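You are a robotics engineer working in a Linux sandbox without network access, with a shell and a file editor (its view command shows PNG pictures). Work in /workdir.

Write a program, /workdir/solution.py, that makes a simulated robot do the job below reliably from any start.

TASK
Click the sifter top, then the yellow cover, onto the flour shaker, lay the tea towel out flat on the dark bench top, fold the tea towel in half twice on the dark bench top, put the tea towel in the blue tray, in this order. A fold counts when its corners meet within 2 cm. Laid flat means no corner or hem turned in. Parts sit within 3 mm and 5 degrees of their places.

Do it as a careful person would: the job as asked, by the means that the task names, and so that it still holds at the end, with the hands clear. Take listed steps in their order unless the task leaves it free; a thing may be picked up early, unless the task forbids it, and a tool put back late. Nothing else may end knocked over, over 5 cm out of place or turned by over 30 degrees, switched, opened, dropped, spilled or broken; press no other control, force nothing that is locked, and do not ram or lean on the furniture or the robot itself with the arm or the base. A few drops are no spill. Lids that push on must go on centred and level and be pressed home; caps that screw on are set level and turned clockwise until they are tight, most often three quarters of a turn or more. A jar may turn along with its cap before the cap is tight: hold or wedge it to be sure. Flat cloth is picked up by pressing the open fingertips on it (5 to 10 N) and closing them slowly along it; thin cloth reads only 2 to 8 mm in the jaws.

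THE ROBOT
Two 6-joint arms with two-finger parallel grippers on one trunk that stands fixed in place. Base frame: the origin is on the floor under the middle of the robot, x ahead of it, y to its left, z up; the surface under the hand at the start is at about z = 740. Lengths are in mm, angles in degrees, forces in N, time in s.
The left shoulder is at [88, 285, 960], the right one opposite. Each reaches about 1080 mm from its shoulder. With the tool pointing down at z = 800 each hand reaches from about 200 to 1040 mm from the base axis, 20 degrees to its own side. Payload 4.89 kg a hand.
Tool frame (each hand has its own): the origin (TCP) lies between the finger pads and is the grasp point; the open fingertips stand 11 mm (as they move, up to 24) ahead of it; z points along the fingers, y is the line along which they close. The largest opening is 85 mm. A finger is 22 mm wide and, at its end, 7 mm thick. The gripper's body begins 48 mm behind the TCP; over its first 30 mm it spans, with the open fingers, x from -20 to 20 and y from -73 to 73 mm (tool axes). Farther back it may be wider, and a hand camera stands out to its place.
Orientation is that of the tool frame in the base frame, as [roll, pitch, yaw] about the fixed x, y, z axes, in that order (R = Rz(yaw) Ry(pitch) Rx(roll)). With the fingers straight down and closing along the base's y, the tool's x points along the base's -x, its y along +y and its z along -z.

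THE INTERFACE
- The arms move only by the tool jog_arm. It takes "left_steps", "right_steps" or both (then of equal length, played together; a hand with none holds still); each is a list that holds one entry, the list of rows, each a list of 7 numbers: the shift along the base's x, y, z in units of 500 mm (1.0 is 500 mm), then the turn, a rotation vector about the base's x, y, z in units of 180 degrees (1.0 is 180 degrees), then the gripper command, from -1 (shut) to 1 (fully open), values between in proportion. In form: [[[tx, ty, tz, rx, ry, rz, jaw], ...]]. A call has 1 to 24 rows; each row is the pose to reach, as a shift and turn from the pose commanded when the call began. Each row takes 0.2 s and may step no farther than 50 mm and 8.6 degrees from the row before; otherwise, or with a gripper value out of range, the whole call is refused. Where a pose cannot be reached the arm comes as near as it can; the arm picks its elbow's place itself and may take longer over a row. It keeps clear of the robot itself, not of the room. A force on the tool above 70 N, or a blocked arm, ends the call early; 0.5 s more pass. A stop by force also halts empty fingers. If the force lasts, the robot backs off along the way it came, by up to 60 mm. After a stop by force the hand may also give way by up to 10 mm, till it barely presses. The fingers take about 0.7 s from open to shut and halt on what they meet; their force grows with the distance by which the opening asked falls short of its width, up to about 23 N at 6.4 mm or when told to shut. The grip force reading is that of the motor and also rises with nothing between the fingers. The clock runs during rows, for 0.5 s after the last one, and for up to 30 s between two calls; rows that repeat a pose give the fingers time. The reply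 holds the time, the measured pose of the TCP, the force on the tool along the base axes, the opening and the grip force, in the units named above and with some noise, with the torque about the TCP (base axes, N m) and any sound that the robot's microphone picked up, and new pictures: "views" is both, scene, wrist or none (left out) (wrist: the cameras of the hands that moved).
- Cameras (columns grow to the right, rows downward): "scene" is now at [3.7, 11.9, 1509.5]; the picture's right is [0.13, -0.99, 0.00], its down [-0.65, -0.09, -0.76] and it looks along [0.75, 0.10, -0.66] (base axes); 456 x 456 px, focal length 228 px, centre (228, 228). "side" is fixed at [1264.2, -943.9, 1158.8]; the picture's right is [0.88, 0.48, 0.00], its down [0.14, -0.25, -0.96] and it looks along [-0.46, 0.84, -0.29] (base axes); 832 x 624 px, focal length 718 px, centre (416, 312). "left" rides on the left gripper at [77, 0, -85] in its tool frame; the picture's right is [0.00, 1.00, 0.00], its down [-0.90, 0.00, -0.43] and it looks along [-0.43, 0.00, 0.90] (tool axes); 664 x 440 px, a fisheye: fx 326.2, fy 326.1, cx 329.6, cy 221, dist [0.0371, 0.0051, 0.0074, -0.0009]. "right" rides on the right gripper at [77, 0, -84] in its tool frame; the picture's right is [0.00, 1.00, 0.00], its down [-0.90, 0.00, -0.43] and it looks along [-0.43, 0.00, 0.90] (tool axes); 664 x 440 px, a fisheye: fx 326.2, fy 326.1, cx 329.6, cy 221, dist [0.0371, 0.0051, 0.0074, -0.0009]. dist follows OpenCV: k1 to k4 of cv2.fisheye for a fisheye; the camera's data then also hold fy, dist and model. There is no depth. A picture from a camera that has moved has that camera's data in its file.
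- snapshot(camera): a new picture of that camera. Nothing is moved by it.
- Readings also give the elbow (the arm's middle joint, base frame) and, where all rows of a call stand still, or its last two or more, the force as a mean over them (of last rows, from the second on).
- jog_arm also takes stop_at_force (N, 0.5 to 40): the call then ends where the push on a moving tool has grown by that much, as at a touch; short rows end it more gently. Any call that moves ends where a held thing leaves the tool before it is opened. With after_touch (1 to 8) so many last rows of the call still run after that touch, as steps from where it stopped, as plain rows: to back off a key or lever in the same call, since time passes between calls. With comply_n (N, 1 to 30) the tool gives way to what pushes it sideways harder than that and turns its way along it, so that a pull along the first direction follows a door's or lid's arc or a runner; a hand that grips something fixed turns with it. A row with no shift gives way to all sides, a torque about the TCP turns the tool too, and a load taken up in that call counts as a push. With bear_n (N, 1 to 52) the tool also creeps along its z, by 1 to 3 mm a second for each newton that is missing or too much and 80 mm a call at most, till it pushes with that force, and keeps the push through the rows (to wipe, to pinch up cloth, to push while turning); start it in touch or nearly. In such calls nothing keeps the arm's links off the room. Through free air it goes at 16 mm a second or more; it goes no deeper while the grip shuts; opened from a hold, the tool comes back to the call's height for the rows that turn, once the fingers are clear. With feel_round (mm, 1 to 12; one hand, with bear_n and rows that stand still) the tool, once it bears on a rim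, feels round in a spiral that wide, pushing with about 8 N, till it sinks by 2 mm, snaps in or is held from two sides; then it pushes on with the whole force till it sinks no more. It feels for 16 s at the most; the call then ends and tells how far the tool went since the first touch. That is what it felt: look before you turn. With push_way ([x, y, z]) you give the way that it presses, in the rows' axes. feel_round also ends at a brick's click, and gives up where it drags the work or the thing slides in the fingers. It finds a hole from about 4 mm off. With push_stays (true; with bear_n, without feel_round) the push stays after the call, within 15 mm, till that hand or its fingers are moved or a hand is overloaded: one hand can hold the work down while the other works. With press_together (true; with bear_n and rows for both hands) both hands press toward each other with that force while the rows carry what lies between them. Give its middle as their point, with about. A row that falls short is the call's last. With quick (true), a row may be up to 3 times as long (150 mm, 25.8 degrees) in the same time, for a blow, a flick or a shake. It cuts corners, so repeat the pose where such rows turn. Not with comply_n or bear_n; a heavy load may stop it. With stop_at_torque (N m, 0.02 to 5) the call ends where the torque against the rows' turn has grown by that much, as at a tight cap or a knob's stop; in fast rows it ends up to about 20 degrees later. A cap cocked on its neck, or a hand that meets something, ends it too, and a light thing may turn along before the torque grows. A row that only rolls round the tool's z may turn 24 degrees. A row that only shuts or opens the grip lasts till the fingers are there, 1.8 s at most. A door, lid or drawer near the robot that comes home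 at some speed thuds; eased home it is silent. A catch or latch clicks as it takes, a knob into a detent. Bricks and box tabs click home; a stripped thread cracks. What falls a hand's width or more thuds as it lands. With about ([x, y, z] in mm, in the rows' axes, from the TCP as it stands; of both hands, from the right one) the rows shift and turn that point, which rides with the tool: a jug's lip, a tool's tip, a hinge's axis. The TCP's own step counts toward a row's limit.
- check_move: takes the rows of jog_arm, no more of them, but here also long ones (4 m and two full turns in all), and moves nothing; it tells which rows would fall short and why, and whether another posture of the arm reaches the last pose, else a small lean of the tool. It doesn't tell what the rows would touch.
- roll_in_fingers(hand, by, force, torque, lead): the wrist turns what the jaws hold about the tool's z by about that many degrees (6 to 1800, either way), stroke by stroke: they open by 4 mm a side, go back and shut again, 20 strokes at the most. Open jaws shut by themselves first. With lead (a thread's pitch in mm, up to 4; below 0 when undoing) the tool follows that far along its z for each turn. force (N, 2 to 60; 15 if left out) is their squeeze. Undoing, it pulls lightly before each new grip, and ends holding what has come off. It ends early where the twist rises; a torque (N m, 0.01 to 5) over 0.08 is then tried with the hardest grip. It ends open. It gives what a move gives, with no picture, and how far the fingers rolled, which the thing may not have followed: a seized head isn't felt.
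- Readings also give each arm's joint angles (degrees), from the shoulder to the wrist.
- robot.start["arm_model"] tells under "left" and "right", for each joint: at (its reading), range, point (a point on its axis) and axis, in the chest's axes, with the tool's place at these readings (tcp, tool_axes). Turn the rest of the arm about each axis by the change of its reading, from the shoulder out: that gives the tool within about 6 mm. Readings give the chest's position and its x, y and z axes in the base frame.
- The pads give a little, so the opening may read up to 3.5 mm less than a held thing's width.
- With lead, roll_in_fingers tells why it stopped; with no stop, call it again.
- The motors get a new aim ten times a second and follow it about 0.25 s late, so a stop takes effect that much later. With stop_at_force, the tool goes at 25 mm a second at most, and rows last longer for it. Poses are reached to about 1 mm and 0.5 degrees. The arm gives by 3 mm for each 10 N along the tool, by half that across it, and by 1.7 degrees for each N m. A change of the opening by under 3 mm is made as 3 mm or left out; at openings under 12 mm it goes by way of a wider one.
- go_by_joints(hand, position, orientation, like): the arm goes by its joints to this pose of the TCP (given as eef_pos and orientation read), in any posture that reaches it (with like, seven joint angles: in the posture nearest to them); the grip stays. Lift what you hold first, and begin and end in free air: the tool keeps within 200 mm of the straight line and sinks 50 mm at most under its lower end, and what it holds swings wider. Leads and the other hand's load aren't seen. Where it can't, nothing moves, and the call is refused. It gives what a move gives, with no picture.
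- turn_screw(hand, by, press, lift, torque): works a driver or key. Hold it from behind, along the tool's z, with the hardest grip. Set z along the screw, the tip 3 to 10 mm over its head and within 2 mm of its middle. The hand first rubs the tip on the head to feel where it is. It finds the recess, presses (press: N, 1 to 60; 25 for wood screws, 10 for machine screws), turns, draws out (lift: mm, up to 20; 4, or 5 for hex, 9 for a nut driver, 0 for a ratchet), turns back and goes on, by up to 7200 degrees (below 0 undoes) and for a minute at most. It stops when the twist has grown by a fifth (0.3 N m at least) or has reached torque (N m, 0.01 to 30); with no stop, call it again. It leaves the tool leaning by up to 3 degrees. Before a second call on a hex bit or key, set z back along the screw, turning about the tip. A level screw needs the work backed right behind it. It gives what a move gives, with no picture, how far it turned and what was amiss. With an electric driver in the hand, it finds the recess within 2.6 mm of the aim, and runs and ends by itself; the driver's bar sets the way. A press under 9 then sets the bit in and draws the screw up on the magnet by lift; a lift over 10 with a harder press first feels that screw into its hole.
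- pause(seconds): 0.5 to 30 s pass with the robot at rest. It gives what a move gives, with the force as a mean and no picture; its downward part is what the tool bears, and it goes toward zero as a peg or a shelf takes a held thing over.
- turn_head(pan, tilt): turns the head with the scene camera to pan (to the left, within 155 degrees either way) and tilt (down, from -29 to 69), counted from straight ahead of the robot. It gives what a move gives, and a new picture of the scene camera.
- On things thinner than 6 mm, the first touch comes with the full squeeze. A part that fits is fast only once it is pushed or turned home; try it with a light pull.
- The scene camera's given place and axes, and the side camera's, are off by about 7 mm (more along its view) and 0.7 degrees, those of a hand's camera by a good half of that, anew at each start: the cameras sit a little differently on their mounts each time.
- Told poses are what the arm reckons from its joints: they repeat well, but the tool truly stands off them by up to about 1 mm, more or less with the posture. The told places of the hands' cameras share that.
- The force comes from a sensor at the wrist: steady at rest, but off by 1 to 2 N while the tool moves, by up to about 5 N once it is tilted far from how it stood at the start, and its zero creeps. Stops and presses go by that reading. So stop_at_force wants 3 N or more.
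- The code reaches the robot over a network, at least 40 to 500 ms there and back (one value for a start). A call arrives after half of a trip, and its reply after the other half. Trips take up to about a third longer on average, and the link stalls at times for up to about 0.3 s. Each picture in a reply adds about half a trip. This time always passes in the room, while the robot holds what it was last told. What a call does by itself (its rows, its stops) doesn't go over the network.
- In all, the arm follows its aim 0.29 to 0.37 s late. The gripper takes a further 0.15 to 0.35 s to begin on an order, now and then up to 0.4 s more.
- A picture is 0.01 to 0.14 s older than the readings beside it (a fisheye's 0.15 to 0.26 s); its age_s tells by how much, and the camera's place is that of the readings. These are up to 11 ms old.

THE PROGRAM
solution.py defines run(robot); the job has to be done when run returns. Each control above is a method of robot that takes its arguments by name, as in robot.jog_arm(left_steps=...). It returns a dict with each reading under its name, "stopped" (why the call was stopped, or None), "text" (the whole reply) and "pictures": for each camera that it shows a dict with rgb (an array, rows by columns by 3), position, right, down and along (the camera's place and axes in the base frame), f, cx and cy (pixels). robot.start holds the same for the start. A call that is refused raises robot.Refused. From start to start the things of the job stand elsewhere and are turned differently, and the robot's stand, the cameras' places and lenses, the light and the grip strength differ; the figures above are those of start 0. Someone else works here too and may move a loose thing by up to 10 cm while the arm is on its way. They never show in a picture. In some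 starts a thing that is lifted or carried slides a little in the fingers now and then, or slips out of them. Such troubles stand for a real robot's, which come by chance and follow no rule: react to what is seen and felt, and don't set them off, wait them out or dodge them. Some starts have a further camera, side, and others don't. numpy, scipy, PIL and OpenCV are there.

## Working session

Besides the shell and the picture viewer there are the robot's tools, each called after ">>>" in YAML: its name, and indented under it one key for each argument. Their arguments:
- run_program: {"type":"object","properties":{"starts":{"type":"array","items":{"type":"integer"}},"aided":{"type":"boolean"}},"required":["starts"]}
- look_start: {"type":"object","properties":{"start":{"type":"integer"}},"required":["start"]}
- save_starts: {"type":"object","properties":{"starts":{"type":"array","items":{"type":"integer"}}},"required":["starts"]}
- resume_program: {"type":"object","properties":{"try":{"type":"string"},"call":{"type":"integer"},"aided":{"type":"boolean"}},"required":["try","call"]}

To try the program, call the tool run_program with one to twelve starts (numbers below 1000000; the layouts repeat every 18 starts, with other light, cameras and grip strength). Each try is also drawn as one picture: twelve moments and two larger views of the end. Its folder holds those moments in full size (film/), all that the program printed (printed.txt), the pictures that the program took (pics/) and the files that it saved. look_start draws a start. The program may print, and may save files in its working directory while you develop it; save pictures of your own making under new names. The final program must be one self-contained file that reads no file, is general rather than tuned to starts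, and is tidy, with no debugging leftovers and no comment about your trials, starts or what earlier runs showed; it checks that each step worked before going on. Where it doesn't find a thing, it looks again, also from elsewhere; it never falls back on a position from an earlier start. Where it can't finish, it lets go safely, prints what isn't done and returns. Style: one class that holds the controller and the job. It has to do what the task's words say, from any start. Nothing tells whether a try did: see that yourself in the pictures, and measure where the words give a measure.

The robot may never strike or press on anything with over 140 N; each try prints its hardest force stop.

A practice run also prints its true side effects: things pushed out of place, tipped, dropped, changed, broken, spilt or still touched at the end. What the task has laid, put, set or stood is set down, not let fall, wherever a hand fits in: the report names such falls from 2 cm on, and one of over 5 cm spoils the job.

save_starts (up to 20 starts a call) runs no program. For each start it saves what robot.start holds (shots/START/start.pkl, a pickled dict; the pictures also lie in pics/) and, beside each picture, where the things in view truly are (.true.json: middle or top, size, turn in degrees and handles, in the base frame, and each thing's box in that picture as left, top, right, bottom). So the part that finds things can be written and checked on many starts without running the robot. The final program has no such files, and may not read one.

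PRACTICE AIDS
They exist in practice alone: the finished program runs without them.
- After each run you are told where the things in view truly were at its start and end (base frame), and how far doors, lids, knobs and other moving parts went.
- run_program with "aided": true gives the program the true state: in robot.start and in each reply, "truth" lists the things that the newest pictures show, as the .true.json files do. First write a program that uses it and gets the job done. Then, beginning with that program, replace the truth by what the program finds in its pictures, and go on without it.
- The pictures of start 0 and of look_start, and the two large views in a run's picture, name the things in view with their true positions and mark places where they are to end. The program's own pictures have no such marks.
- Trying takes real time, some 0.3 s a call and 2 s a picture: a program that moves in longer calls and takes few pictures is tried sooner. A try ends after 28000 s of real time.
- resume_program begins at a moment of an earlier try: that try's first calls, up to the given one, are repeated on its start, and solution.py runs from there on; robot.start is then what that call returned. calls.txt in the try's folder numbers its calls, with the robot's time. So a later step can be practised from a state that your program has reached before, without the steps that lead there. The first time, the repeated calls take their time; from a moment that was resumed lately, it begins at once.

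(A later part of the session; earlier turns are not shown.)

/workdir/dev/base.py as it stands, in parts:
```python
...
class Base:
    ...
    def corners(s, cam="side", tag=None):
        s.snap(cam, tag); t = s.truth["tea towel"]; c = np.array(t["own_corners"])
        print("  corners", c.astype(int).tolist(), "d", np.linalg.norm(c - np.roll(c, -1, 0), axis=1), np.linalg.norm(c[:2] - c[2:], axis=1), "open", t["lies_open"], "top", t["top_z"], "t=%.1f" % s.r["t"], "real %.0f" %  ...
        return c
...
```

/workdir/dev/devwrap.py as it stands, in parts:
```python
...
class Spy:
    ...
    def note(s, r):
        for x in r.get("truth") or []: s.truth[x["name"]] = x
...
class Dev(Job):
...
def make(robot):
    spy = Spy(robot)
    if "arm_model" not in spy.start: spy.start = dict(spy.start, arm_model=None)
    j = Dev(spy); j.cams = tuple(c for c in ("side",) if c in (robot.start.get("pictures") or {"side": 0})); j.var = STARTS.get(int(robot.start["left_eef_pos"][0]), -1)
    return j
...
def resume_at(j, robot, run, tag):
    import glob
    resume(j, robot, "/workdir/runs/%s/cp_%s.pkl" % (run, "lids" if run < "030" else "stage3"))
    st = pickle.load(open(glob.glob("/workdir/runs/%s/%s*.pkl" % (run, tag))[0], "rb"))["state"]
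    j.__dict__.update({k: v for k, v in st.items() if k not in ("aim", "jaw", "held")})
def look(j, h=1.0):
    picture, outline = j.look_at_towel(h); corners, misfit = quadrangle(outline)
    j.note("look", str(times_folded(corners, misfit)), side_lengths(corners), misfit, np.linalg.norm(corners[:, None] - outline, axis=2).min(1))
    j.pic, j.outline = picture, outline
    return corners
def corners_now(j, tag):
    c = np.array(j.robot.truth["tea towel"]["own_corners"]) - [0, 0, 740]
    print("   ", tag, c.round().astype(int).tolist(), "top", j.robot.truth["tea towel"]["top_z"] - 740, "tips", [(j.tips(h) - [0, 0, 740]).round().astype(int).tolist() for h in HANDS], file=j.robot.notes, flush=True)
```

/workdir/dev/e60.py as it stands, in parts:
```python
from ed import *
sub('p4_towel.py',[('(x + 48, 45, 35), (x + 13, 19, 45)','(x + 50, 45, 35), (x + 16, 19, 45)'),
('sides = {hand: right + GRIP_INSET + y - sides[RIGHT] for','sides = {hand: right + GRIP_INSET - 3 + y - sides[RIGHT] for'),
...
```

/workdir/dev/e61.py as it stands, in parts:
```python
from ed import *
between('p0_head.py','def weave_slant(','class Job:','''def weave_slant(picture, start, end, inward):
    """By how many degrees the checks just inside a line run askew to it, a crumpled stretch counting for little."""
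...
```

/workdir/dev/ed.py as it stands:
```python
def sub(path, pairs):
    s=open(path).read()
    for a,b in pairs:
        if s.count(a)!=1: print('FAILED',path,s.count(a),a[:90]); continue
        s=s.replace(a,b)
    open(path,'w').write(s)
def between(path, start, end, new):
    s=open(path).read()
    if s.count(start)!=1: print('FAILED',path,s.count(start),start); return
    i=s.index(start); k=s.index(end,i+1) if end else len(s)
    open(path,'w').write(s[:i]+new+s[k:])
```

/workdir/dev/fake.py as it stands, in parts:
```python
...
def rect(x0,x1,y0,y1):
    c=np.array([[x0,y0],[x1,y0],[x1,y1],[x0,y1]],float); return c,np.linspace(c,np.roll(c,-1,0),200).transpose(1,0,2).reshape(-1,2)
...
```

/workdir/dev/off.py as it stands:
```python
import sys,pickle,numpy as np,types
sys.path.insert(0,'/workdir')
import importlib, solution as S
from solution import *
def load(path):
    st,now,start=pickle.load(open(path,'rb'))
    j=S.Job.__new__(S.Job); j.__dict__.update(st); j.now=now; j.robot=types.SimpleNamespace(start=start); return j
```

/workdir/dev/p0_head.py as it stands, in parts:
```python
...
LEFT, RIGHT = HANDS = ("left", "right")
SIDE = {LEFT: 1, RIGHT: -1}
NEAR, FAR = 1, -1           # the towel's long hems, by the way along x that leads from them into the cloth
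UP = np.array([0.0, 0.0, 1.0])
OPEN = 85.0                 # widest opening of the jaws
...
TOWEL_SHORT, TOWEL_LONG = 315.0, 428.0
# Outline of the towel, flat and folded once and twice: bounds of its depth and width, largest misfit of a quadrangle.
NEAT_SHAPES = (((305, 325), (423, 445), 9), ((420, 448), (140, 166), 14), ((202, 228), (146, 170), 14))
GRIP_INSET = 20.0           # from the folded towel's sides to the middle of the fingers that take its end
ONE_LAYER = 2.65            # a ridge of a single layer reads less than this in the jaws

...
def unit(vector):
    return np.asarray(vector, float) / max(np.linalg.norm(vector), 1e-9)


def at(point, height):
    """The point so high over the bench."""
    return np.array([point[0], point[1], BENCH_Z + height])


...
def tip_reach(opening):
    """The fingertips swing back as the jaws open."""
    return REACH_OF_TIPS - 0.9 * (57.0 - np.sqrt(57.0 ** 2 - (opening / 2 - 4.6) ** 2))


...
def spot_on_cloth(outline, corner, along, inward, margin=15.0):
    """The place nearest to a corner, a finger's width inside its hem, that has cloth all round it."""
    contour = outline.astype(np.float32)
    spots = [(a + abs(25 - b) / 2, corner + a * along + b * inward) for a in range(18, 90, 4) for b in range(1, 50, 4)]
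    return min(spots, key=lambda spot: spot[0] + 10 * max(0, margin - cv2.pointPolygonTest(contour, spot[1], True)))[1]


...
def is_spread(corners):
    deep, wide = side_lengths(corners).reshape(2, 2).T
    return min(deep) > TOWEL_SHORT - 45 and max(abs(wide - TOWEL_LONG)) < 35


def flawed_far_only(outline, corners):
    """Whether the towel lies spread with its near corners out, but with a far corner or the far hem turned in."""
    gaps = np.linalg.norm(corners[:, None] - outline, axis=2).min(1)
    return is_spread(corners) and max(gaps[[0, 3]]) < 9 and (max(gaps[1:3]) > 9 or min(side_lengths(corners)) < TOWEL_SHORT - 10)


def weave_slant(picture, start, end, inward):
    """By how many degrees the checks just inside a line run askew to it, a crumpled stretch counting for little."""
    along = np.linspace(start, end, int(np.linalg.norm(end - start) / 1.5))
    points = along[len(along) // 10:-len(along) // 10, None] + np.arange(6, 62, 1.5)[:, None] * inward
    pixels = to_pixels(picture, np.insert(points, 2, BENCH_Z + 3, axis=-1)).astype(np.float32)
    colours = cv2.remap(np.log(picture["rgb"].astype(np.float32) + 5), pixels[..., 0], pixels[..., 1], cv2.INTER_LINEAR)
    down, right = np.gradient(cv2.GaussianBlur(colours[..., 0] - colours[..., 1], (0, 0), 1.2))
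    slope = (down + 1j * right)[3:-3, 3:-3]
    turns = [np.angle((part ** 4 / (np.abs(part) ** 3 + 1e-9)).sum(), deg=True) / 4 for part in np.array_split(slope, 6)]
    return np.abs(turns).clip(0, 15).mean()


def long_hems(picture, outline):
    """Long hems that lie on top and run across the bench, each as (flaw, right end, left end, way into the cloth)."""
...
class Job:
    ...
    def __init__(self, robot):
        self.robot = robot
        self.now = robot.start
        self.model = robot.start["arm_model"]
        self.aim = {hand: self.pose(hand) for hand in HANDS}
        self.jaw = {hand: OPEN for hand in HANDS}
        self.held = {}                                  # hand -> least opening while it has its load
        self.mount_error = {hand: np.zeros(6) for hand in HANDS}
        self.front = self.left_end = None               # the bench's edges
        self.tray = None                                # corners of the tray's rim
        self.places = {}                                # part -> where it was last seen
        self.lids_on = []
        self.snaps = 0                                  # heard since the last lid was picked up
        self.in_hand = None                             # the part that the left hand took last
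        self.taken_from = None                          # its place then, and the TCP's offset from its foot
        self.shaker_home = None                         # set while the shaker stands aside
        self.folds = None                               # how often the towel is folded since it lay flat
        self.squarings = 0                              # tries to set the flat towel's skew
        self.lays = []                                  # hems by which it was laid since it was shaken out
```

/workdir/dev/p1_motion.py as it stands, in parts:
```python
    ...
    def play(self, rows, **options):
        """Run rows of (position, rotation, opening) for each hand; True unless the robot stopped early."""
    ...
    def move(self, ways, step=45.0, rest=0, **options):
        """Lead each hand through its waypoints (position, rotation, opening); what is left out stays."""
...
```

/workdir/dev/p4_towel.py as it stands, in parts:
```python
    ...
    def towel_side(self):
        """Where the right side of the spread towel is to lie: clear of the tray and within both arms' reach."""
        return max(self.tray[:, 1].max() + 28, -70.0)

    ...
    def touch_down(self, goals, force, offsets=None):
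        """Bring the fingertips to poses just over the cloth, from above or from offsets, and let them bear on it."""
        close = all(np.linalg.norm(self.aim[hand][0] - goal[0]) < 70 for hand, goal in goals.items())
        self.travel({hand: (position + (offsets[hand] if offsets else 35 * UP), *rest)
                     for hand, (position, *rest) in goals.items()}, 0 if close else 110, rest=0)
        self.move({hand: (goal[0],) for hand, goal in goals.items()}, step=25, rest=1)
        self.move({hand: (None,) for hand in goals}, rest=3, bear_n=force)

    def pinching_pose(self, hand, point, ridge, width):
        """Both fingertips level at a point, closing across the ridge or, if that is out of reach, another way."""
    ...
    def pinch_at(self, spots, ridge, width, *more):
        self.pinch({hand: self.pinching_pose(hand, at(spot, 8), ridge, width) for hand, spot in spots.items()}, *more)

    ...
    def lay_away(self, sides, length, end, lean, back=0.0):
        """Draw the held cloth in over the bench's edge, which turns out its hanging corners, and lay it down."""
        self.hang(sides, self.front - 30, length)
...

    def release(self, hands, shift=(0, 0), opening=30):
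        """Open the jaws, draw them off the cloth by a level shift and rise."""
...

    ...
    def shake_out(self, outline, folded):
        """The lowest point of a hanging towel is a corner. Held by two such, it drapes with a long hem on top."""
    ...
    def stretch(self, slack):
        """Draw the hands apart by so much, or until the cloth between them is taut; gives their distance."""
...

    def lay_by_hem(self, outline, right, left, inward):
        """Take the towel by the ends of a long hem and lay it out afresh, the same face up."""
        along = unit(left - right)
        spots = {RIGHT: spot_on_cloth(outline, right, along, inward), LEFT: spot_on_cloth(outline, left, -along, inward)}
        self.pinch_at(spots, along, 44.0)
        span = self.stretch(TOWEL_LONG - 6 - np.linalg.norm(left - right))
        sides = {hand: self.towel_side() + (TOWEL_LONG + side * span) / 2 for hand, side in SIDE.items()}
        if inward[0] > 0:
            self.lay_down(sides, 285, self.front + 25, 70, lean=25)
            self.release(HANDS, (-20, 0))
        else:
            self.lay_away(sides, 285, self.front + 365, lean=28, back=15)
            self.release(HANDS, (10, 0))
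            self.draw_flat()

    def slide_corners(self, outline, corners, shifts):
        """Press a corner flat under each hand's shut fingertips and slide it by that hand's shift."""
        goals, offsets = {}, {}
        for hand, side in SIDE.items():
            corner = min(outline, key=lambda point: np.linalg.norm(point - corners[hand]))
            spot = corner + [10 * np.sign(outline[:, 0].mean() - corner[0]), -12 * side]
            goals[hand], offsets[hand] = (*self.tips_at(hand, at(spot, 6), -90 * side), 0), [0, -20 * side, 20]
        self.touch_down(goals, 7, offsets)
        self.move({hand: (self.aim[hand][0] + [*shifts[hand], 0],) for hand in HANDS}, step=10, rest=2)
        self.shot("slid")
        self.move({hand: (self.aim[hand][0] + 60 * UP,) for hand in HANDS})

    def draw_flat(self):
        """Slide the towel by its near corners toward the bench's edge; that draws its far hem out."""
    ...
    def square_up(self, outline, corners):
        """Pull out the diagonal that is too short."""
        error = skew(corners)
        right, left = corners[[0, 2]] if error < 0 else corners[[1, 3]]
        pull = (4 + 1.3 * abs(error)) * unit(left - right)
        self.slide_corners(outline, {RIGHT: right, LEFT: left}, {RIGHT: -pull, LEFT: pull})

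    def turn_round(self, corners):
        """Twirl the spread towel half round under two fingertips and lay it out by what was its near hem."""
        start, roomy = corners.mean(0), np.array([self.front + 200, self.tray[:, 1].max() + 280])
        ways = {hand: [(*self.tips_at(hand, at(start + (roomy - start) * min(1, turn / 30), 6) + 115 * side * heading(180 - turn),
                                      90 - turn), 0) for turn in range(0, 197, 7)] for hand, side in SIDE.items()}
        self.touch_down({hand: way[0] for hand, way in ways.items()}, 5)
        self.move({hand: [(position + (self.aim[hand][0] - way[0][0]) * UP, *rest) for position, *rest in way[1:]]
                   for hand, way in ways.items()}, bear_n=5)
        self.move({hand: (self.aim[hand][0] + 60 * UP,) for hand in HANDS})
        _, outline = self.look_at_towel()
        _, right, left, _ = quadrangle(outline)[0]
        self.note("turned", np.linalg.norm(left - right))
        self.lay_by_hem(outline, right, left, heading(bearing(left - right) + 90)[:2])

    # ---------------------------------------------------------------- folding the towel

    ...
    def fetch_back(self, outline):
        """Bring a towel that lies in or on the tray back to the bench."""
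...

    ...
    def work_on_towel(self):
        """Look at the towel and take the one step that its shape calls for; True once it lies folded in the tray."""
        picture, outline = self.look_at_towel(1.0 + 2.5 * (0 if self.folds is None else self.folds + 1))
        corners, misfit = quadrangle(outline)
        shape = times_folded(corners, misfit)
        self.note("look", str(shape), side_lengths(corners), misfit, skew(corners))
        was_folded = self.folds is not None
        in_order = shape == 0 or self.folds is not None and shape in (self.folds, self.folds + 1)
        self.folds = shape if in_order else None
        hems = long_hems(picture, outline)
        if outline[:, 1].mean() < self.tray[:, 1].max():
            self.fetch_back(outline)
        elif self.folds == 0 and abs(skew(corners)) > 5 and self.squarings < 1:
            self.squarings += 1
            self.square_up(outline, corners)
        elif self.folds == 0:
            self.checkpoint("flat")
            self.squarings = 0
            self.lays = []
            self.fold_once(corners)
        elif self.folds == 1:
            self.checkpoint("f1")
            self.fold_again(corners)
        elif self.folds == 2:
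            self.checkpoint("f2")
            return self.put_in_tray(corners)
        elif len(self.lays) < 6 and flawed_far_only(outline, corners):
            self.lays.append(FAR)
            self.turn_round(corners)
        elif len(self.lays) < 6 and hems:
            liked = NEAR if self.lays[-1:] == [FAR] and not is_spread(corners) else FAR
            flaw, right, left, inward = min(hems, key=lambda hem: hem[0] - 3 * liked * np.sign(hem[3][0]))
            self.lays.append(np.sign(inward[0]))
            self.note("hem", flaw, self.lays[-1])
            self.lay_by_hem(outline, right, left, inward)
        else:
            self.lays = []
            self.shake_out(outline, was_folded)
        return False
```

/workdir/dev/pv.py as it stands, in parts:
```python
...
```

View /workdir/tmp/a.png

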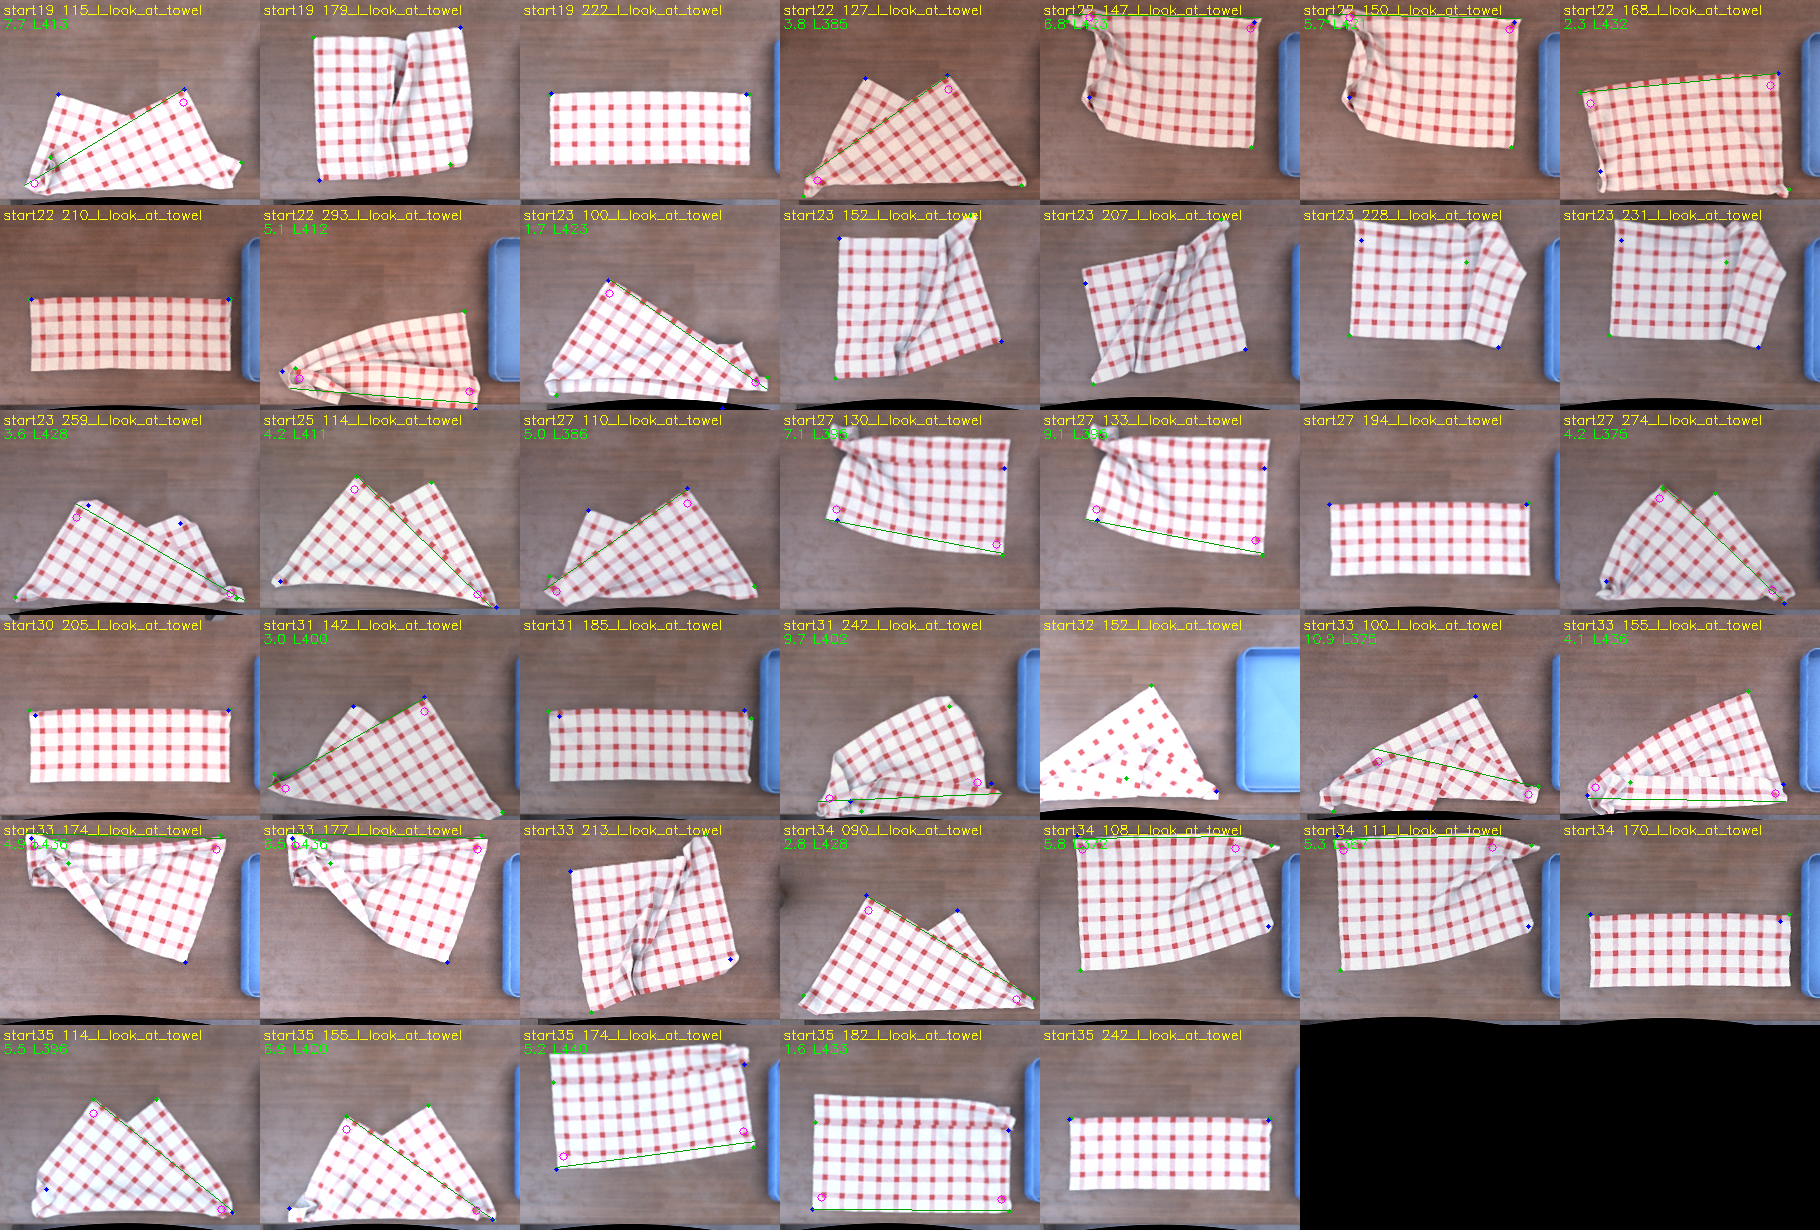

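```bash
cd /workdir/dev; cat > e62.py <<'E'
from ed import *
between('p4_towel.py','    def lay_by_hem(','    def slide_corners(','''    def lay_by_hem(self, outline, right, left, inward):
        """Take the towel by the ends of a long hem and lay it out afresh, that hem at the far side."""
        along = unit(left - right)
        spots = {RIGHT: spot_on_cloth(outline, right, along, inward), LEFT: spot_on_cloth(outline, left, -along, inward)}
        self.pinch_at(spots, along, 44.0)
        span = self.stretch(TOWEL_LONG - 6 - np.linalg.norm(left - right))
        sides = {hand: self.towel_side() + (TOWEL_LONG + side * span) / 2 for hand, side in SIDE.items()}
        self.lay_away(sides, 285, self.front + 365, lean=28, back=15)
        self.release(HANDS, (10, 0))
        self.draw_flat()

''')
between('p4_towel.py','    def turn_round(','    # ---------------------------------------------------------------- folding','''    def smooth_corner(self, corners, index, gap, tilt=4.0, iron=20):
        """Hold the cloth under one fingertip while the other sweeps a turned-up corner outward and presses it flat."""
        hand, corner = HANDS[index < 2], corners[index]
        outward = np.r_[-unit(sum(unit(corners[(index + step) % 4] - corner) for step in (-1, 1))), 0]
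        anchor, across = at(corner, 6) - (2 * gap + 24) * outward, np.cross(UP, outward)
        _, level, _ = self.pinching_pose(hand, anchor + gap * outward, across, 40)
        skimming = Rotation.from_rotvec(-np.radians(tilt) * across) * level

        def pose(rotation, opening, height=0.0):
            inner = np.sign(rotation.apply([0, -1, 0]) @ outward) * (opening / 2 + 4)
            return anchor + height * UP - rotation.apply([0, inner, tip_reach(opening)]), rotation, opening

        self.touch_down({hand: pose(skimming, 0)}, 5)
        self.closeup("anchor")
        height, widest = self.aim[hand][0][2] - pose(skimming, 0)[0][2], min(OPEN, gap + 24)
        self.play({hand: [pose(skimming, opening, height) for opening in np.linspace(0, 1.3 * widest, 9)[1:].clip(0, widest)]}, bear_n=5)
        self.closeup("swept")
        self.move({hand: pose(level, widest, height)}, rest=4, bear_n=iron)
        self.closeup("ironed")
        self.move({hand: (self.aim[hand][0] + 60 * UP,)})

''')
between('p4_towel.py','        hems = long_hems(picture, outline)\n','        elif self.folds == 0 and abs','''        gaps = np.linalg.norm(corners[:, None] - outline, axis=2).min(1)
        ears = [index for index, gap in enumerate(gaps) if 8 < gap < 35] if is_spread(corners) and not self.smoothed else []
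        share = cv2.contourArea(outline.astype(np.float32)) / (TOWEL_SHORT * TOWEL_LONG)
        hems = [hem for hem in long_hems(picture, outline) if share > 0.61 or self.lays == 0 and share > 0.43 and hem[3][0] < 0]
        if outline[:, 1].mean() < self.tray[:, 1].max():
            self.fetch_back(outline)
''')
between('p4_towel.py','        elif len(self.lays) < 6 and flawed_far_only','        return False','''        elif ears:
            self.smoothed = True
            for index in ears:
                self.note("ear", index, gaps[index])
                self.smooth_corner(corners, index, gaps[index])
        elif hems and self.lays != MOST_LAYS:
            flaw, right, left, inward = min(hems, key=lambda hem: hem[0] - 4 * np.sign(hem[3][0]))
            self.lays, self.smoothed = (self.lays or 0) + 1, False
            self.note("hem", flaw, np.sign(inward[0]))
            self.lay_by_hem(outline, right, left, inward)
        else:
            self.lays = None
            self.shake_out(outline, was_folded)
            self.lays = 0
''')
sub('p4_towel.py',[("            self.lays = []\n            self.fold_once","            self.lays = None\n            self.fold_once"),
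 ("pull = (4 + 1.3 * abs(error))","pull = (3.5 + 0.9 * abs(error))")])
between('p0_head.py','def flawed_far_only(','def weave_slant(','')
sub('p0_head.py',[("""        self.lays = []                                  # hems by which it was laid since it was shaken out
""","""        self.lays = None                                # how often it was laid by a hem since it was shaken out
        self.smoothed = False                           # whether its corners were smoothed since it was last laid
"""),
("NEAR, FAR = 1, -1           # the towel's long hems, by the way along x that leads from them into the cloth\n",""),
("ONE_LAYER = ","MOST_LAYS = 6               # by a hem, before the towel is shaken out afresh\nONE_LAYER = "),
("((420, 448), (140, 166), 14)","((412, 448), (140, 166), 14)")])
E
python3 e62.py; cat > r13.py <<'E'
def ears_of(j, c): return np.linalg.norm(c[:, None] - j.outline, axis=2).min(1)
def run(robot):
    j = make(robot); j.cams = ("side",); VERBOSE[0] = True
    def closeup(s, tag):
        h = s.hand_now
        cv2.imwrite("c_%03d_%s.jpg" % (s.robot.n, tag), s.robot.snapshot(camera=h)["pictures"][h]["rgb"][:, :, ::-1]); corners_now(s, tag)
    Dev.closeup = closeup
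    try:
        resume_at(j, robot, "060_start49", "252"); j.lays = 1; j.smoothed = False
        c = look(j); corners_now(j, "start")
        j.hand_now = RIGHT; j.smooth_corner(c, 0, ears_of(j, c)[0])
        c = look(j); corners_now(j, "smoothed")
        flaw, right, left, inward = min(long_hems(j.pic, j.outline), key=lambda hem: hem[0] - 4 * np.sign(hem[3][0]))
        j.note("hem", flaw, np.sign(inward[0])); j.lay_by_hem(j.outline, right, left, inward)
        c = look(j); corners_now(j, "flipped")
        for i, g in enumerate(ears_of(j, c)):
            if 8 < g < 35:
                j.hand_now = HANDS[i < 2]; j.smooth_corner(c, i, g)
        c = look(j); corners_now(j, "smoothed")
    except Exception:
        print(traceback.format_exc()[-400:], file=j.robot.notes, flush=True)
E
./mk.sh p0_head.py p1_motion.py p2_vision.py p3_lids.py p4_towel.py p5_job.py devwrap.py r13.py; cat fake.py; grep -n "^25[0-3]\b" ../runs/060_start49/calls.txt | cut -c1-150
```

```text
ok
"""Kinematic dry run: checks reach and row limits of the towel routines."""
import sys; sys.path.insert(0,'/workdir/dev')
from off import *
class Fake:
    def __init__(s,j): s.j=j; s.start=j.robot.start; s.n=0
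    def jog_arm(s,**kw):
        now=dict(s.j.now,stopped=None,text='')
        for h in HANDS:
            if h+'_steps' in kw:
                rows=np.array(kw[h+'_steps'][0]); p,r=s.j.aim[h]
                d=np.diff(np.vstack([np.zeros(7),rows]),axis=0)
                assert np.linalg.norm(d[:,:3],axis=1).max()*500<50
                for row in rows[::2].tolist()+[rows[-1].tolist()]:
                    P=p+np.array(row[:3])*500; R=Rotation.from_rotvec(np.array(row[3:6])*np.pi)*r
                    if not s.j.reaches(h,P,R):
                        import traceback; print('  short',h,P.round(),[x.name for x in traceback.extract_stack()[1:-3]])
                now[h+'_eef_pos']=P; now[h+'_orientation']=R.as_euler('xyz',degrees=True); now[h+'_gripper_width']=max(2.5,(rows[-1,6]+1)*42.5); now[h+'_grasp_force']=30
        return now
def fake(path):
    j=load(path); j.robot=Fake(j); j.note=lambda *a:None; j.shot=j.closeup=lambda *a:None; return j
def rect(x0,x1,y0,y1):
    c=np.array([[x0,y0],[x1,y0],[x1,y1],[x0,y1]],float); return c,np.linspace(c,np.roll(c,-1,0),200).transpose(1,0,2).reshape(-1,2)
if __name__=='__main__':
  for run in ('013_start0','013_start2'):
    j=fake(f'/workdir/runs/{run}/cp_lids.pkl'); y=j.towel_side(); print(run,y)
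    j.picture=lambda h:None; j.find_tray=lambda p:True
    j.move({RIGHT:j.right_rest()})
    c,o=rect(650,940,y,y+425); j.find_towel=lambda p,h=0: rect(577,840,y,y+425)[1]; j.lay_by_hem(o,c[0],c[3],np.array([1.,0]))
    c,o=rect(597,915,y,y+425); j.find_towel=lambda p,h=0: rect(677,1000,y,y+425)[1]; j.look_at_towel(); j.lay_by_hem(o,c[1],c[2],np.array([-1.,0]))
    j.find_towel=lambda p,h=0: rect(600,915,y,y+400)[1]; j.turn_round(rect(597,915,y,y+425)[0])
    j.look_at_towel();j.fold_once(rect(597,915,y,y+425)[0]); j.look_at_towel(); j.find_towel=lambda p,h=0: rect(600,800,80,237)[1]; j.fold_again(rect(590,1020,80,237)[0]); j.look_at_towel(); ty=j.tray[:,1].mean(); j.find_towel=lambda p,h=0: rect(670,890,ty-80,ty+80)[1]; print(j.put_in_tray(rect(620,832,y+45,y+205)[0])); j.fetch_back(j.find_towel(0))
    j.find_towel=lambda p,h=0: rect(690,750,y+130,y+600)[1]; j.look_at_towel()
    j.shake_out(rect(780,900,y+100,y+300)[1],False); j.look_at_towel()
    c=np.array([[615,y+10],[875,y+215],[615,y+540]],float); o=np.linspace(c,np.roll(c,-1,0),200).transpose(1,0,2).reshape(-1,2)
    j.lay_by_hem(o,c[1],c[2],unit(c[0]-c[1])); j.held={LEFT:0.6}; j.hands_off()
250:250 544.8 s jog_arm
251:251 548.5 s jog_arm
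252:252 548.6 s snapshot
253:253 552.3 s jog_arm
```

```bash
cd /workdir/dev; python3 - <<'E'
from ed import *
sub('fake.py',[("    j.find_towel=lambda p,h=0: rect(600,915,y,y+400)[1]; j.turn_round(rect(597,915,y,y+425)[0])\n","    for i in range(4): j.smooth_corner(rect(597,915,y,y+430)[0],i,20); print(i,j.aim[HANDS[i<2]][0].round(),j.aim[HANDS[i<2]][1].as_euler('xyz',degrees=True).round())\n")])
E
python3 fake.py 2>&1 | grep -v put_in_tray
```

```text
013_start0 -70.0
0 [624. -43. 828.] [180.  -0. -45.]
1 [888. -43. 828.] [-180.    0. -135.]
2 [888. 333. 828.] [180.  -0. 135.]
3 [624. 333. 828.] [-180.    0.   45.]
Traceback (most recent call last):
  File "/workdir/dev/fake.py", line 31, in <module>
  File "/workdir/solution.py", line 1014, in fold_again
    sides = self.take_near_end(corners, 20)
  File "/workdir/solution.py", line 1045, in take_near_end
    _, right = self.near_corner()
               ~~~~~~~~~~~~~~~~^^
  File "/workdir/solution.py", line 1030, in near_corner
    outline = self.find_towel(self.picture(RIGHT), 3.0, 105.0)
TypeError: <lambda>() takes from 1 to 2 positional arguments but 3 were given
```

```bash
cd /workdir/dev; sed -i 's/lambda p,h=0:/lambda p,h=0,d=0:/g' fake.py; python3 fake.py 2>&1 | grep -v put_in_tray
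```

```text
013_start0 -70.0
0 [624. -43. 828.] [180.  -0. -45.]
1 [888. -43. 828.] [-180.    0. -135.]
2 [888. 333. 828.] [180.  -0. 135.]
3 [624. 333. 828.] [-180.    0.   45.]
True
013_start2 -0.08497923242452998
0 [624.  27. 828.] [180.  -0. -45.]
1 [885.  24. 827.] [ 180.   12. -135.]
2 [888. 403. 828.] [180.  -0. 135.]
3 [624. 403. 828.] [-180.    0.   45.]
True
```

>>> resume_program:
  try: "060_start49"
  call: 252
  aided: true

```text
start 49: the program ran to its end; ended at 580 s after 18 calls; force stops 0; side effects: linen tray is still touched; tea towel is still touched; picture: runs/061_start49/film.png
truly, at the start (base frame, mm): flour shaker middle [899.0, 462.0, 784.0], turned 29.0 degrees; sifter top middle [710.0, 516.0, 751.0], turned -3.0 degrees; shaker cover middle [823.0, 612.0, 747.0], turned -24.0 degrees; tea towel middle [829.0, 247.0, 761.0], its own corners [[829.0, 364.0, 741.0], [812.0, 261.0, 741.0], [906.0, 131.0, 741.0], [835.0, 216.0, 780.0]], 18% lying open; dark bench top top [885.0, 150.0, 740.0], turned -90.0 degrees; linen tray top [780.0, -195.0, 744.0], turned -90.0 degrees
truly, at the end (base frame, mm): flour shaker middle [924.0, 622.0, 784.0], turned 29.0 degrees; sifter top middle [924.0, 622.0, 831.0], turned -3.0 degrees; shaker cover middle [924.0, 622.0, 841.0], turned -24.0 degrees; tea towel middle [724.0, 112.0, 745.0], its own corners [[820.0, -78.0, 741.0], [611.0, -86.0, 764.0], [552.0, 295.0, 729.0], [828.0, 302.0, 741.0]], 84% lying open; dark bench top top [885.0, 150.0, 740.0], turned -90.0 degrees; linen tray top [784.0, -196.0, 744.0], turned -91.0 degrees; blue tray middle [784.0, -196.0, 755.0], turned -91.0 degrees
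```

```bash
cd /workdir/runs; cat 061*/notes.txt; ls 061*
```

```text
look #3 t551 None [275,432,327,442] 30 [13,3,30,5] | open 0.94 top 22 sides [231 425 282 394]
    start [[855, -52, 1], [625, -38, 18], [608, 387, 1], [887, 341, 1]] top 22.0 tips [[766, 201, 376], [745, -315, 326]]
    anchor [[855, -52, 1], [628, -37, 17], [608, 387, 1], [887, 341, 1]] top 22.0 tips [[766, 201, 376], [637, -19, 2]]
    swept [[840, -63, 1], [604, -55, 20], [597, 372, 1], [878, 335, 1]] top 21.0 tips [[766, 201, 376], [623, -32, 1]]
    ironed [[839, -64, 1], [602, -56, 18], [597, 372, 1], [878, 335, 1]] top 21.0 tips [[766, 201, 376], [622, -32, 0]]
look #15 t571 None [278,382,313,418] 42 [20,5,42,6] | open 0.84 top 39 sides [215 383 269 379]
    smoothed [[822, -77, 1], [608, -83, 27], [560, 294, -23], [828, 302, 1]] top 39.0 tips [[765, 201, 376], [745, -315, 326]]
hem #15 t571 5 1 
)
    ~~~~~~~~~^^^^^^^^^^^^^^^^^^^^^^^^^^^^^^^^^^^^^^^^^^^^^^^^^^^^^^^^^
  File "solution.py", line 322, in move
    finished = self.play({hand: way + way[-1:] * rest for hand, way in rows.items()}, **options)
  File "solution.py", line 298, in play
    raise RuntimeError(stopped)
RuntimeError: stopped in row 4 (right hand): the held thing left the tool; the commanded pose is now the measured one

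003_l_look_at_towel.pkl
015_l_look_at_towel.pkl
c_006_anchor.jpg
c_008_swept.jpg
c_010_ironed.jpg
calls.txt
film
film.png
log.txt
notes.txt
pics
printed.txt
solution.py
```

```bash
cd /workdir/runs/061_start49; cat log.txt | cut -c1-260; python3 -c "
import cv2,numpy as np
ims=[cv2.imread(f) for f in ('c_006_anchor.jpg','c_008_swept.jpg','c_010_ironed.jpg')]
ims=[cv2.resize(i[130:400,180:480],None,fx=2,fy=2,interpolation=cv2.INTER_CUBIC) for i in ims]
cv2.imwrite('/workdir/tmp/b.png',np.hstack(ims))"; cd ../../dev; python3 pv.py 2 0.7 540,960,-120,440 '061_start49/0*'
```

```text
1 t=549.7 look>look_at_towel {} | r [745.1, -314.6, 1090.5] F[-0.1, 0.1, -0.7] w84.8 g0.1 
2 t=551.4 look>look_at_towel>travel {} | l [766.0, 201.2, 1140.3] F[-0.3, -0.8, 0.2] w85.2 g0.1 
3 snapshot {'camera': 'left'} look_at_towel>picture>picture
4 t=555.9 smooth_corner>touch_down>travel {} | r [637.2, -17.3, 805.6] F[0.6, 0.4, -0.2] w0.0 g24.9 
5 t=557.4 smooth_corner>touch_down {} | r [637.4, -17.5, 770.5] F[-0.1, -0.2, 0.2] w0.0 g25.0 
6 t=559.0 smooth_corner>touch_down {'bear_n': 5} | r [637.7, -18.3, 765.7] F[-0.6, -0.3, 8.6] w0.0 g24.7 
7 snapshot {'camera': 'right'} smooth_corner>closeup
8 t=561.7 smooth_corner {'bear_n': 5} | r [623.9, -30.5, 764.8] F[1.1, 1.6, 3.8] w36.9 g0.1 
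9 snapshot {'camera': 'right'} smooth_corner>closeup
10 t=563.8 smooth_corner {'bear_n': 20} | r [622.6, -32.2, 764.3] F[-3.1, -1.0, 19.1] w38.0 g3.7 
11 snapshot {'camera': 'right'} smooth_corner>closeup
12 t=565.3 smooth_corner {} | r [622.1, -32.7, 814.3] F[0.0, 0.2, -0.5] w36.0 g0.1 
13 t=569.2 look>look_at_towel {} | r [745.3, -315.1, 1090.6] F[-0.1, 0.0, -0.8] w85.2 g0.1 
14 t=570.9 look>look_at_towel>travel {} | l [765.0, 201.0, 1140.3] F[0.6, -0.6, -0.3] w85.2 g0.0 
15 snapshot {'camera': 'left'} look_at_towel>picture>picture
16 t=574.7 pinch>touch_down>travel {} | l [604.6, 285.7, 804.3] F[0.1, -0.5, 0.4] w44.4 g0.1 | r [652.2, -82.3, 805.5] F[0.1, 0.2, 0.1] w44.4 g0.0 
17 t=577.8 pinch_at>pinch>touch_down {} | l [605.1, 286.3, 769.3] F[-0.5, -0.7, 0.2] w44.4 g0.0 | r [653.7, -81.6, 791.1] F[-9.2, -3.1, 46.7] w47.2 g17.4 
18 t=579.7 pinch_at>pinch>touch_down {'bear_n': 7} | l [606.0, 285.5, 763.9] F[-0.3, 0.1, 2.9] w42.4 g0.3 | r [652.4, -82.0, 792.3] F[0.8, 0.6, 5.7] w44.4 g1.0 ['stopped in row 4 (right hand): the held thing left the tool; the commanded pose is now the measure
```

View /workdir/tmp/b.png

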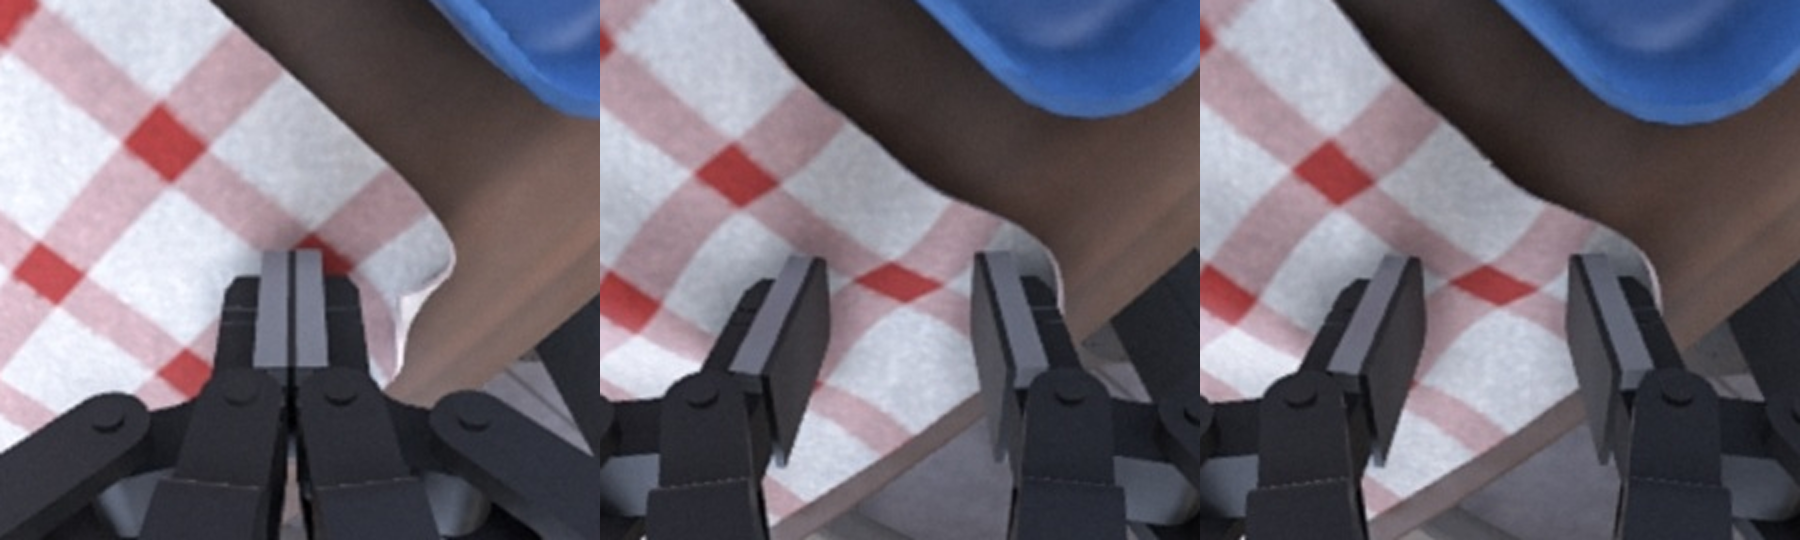

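View /workdir/tmp/a.png

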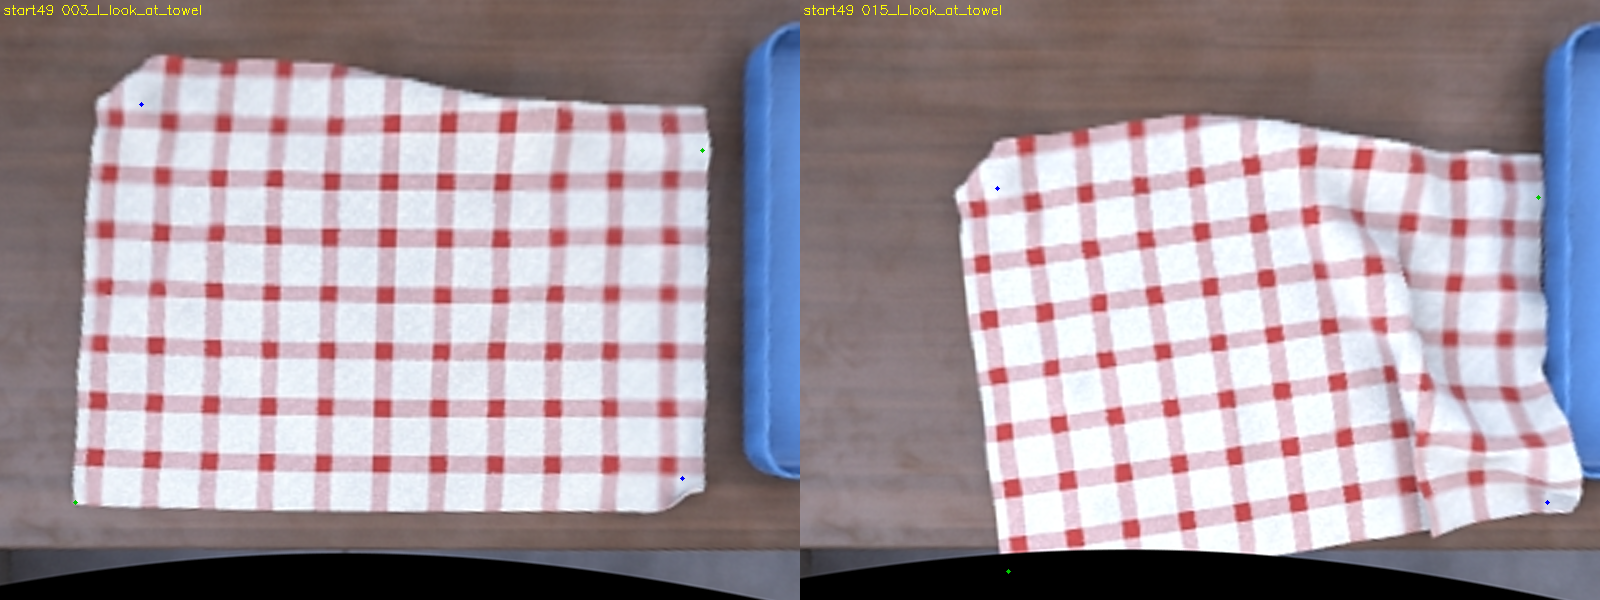

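```bash
cd /workdir/dev; python3 - <<'E'
from ed import *
between('p4_towel.py','    def smooth_corner(','    # ---------------------------------------------------------------- folding','''    def smooth_corner(self, corners, index, gap, iron=25):
        """Hold the cloth under one fingertip while the other sweeps a turned-up corner outward and presses it flat."""
        hand, corner = HANDS[index < 2], corners[index]
        outward = np.r_[-unit(sum(unit(corners[(index + step) % 4] - corner) for step in (-1, 1))), 0]
        anchor, across = at(corner, 6) - (2 * gap + 38) * outward, np.cross(UP, outward)
        _, level, _ = self.pinching_pose(hand, anchor + gap * outward, across, 40)

        def pose(opening, lift, height=0.0):
            rotation = Rotation.from_rotvec(-lift / (opening + 8) * across) * level
            inner = np.sign(rotation.apply([0, -1, 0]) @ outward) * (opening / 2 + 4)
            return anchor + height * UP - rotation.apply([0, inner, tip_reach(opening)]), rotation, opening

        self.touch_down({hand: pose(16, 7)}, 5)
        self.closeup("anchor")
        height, widest = self.aim[hand][0][2] - pose(16, 7)[0][2], min(OPEN, gap + 40)
        self.play({hand: [pose(opening, 7, height) for opening in np.linspace(16, 1.3 * widest, 9)[1:].clip(0, widest)]}, bear_n=5)
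        self.closeup("swept")
        self.move({hand: pose(widest, 0, height)}, rest=6, bear_n=iron)
        self.closeup("ironed")
        self.move({hand: (self.aim[hand][0] + 90 * UP,)})
        self.closeup("lifted")

''')
E
./mk.sh p0_head.py p1_motion.py p2_vision.py p3_lids.py p4_towel.py p5_job.py devwrap.py r13.py; python3 fake.py 2>&1 | grep -v put_in_tray | head -5; cat > cz2.py <<'E'
import cv2,numpy as np,glob,sys
fs=sorted(glob.glob('/workdir/runs/%s*/c_*.jpg'%sys.argv[1]))
ims=[cv2.resize(cv2.imread(f)[150:390,190:490],None,fx=1.4,fy=1.4,interpolation=cv2.INTER_CUBIC) for f in fs]
for i,f in zip(ims,fs): cv2.putText(i,f.split('/')[-1],(3,14),0,0.5,(0,255,255),1)
while len(ims)%4: ims.append(ims[0]*0)
cv2.imwrite('/workdir/tmp/b.png',np.vstack([np.hstack(ims[i:i+4]) for i in range(0,len(ims),4)]))
E
```

```text
ok
013_start0 -70.0
0 [628. -39. 855.] [180.   0. -45.]
1 [884. -39. 855.] [-180.    0. -135.]
2 [884. 329. 855.] [180.   0. 135.]
3 [628. 329. 855.] [-180.    0.   45.]
```

>>> resume_program:
  try: "060_start49"
  call: 252
  aided: true

```text
start 49: the program ran to its end; ended at 566 s after 12 calls; force stops 0; side effects: none; picture: runs/062_start49/film.png
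truly, at the start (base frame, mm): flour shaker middle [899.0, 462.0, 784.0], turned 29.0 degrees; sifter top middle [710.0, 516.0, 751.0], turned -3.0 degrees; shaker cover middle [823.0, 612.0, 747.0], turned -24.0 degrees; tea towel middle [829.0, 247.0, 761.0], its own corners [[829.0, 364.0, 741.0], [812.0, 261.0, 741.0], [906.0, 131.0, 741.0], [835.0, 216.0, 780.0]], 18% lying open; dark bench top top [885.0, 150.0, 740.0], turned -90.0 degrees; linen tray top [780.0, -195.0, 744.0], turned -90.0 degrees
truly, at the end (base frame, mm): flour shaker middle [924.0, 622.0, 784.0], turned 29.0 degrees; sifter top middle [924.0, 622.0, 831.0], turned -3.0 degrees; shaker cover middle [924.0, 622.0, 841.0], turned -24.0 degrees; tea towel middle [759.0, 165.0, 742.0], its own corners [[855.0, -51.0, 741.0], [614.0, -43.0, 760.0], [608.0, 387.0, 741.0], [887.0, 341.0, 741.0]], 94% lying open; dark bench top top [885.0, 150.0, 740.0], turned -90.0 degrees; linen tray top [780.0, -195.0, 744.0], turned -90.0 degrees; blue tray middle [780.0, -195.0, 755.0], turned -90.0 degrees
```

```bash
cd /workdir/dev; cat ../runs/062*/notes.txt; python3 cz2.py 062;  python3 pv.py 3 1 540,1020,-120,440 '062_start49/0*'
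```

```text
look #3 t551 None [276,431,325,441] 30 [14,3,30,5] | open 0.94 top 22 sides [231 425 282 394]
    start [[855, -52, 1], [625, -38, 18], [608, 387, 1], [887, 341, 1]] top 22.0 tips [[766, 201, 376], [745, -315, 326]]
    anchor [[855, -52, 1], [626, -38, 18], [608, 387, 1], [887, 341, 1]] top 22.0 tips [[766, 201, 376], [641, -14, 6]]
    swept [[855, -51, 1], [605, -49, 7], [608, 387, 1], [887, 341, 1]] top 22.0 tips [[766, 201, 376], [628, -28, 2]]
    ironed [[855, -51, 1], [605, -48, 0], [608, 387, 1], [887, 341, 1]] top 21.0 tips [[766, 201, 376], [629, -26, -3]]
][0] + 90 * UP,)})
    ~~~~~~~~~^^^^^^^^^^^^^^^^^^^^^^^^^^^^^^^^^^^^^^^^
  File "solution.py", line 322, in move
    finished = self.play({hand: way + way[-1:] * rest for hand, way in rows.items()}, **options)
  File "solution.py", line 298, in play
    raise RuntimeError(stopped)
RuntimeError: stopped in row 2 (right hand): the held thing left the tool; the commanded pose is now the measured one
```

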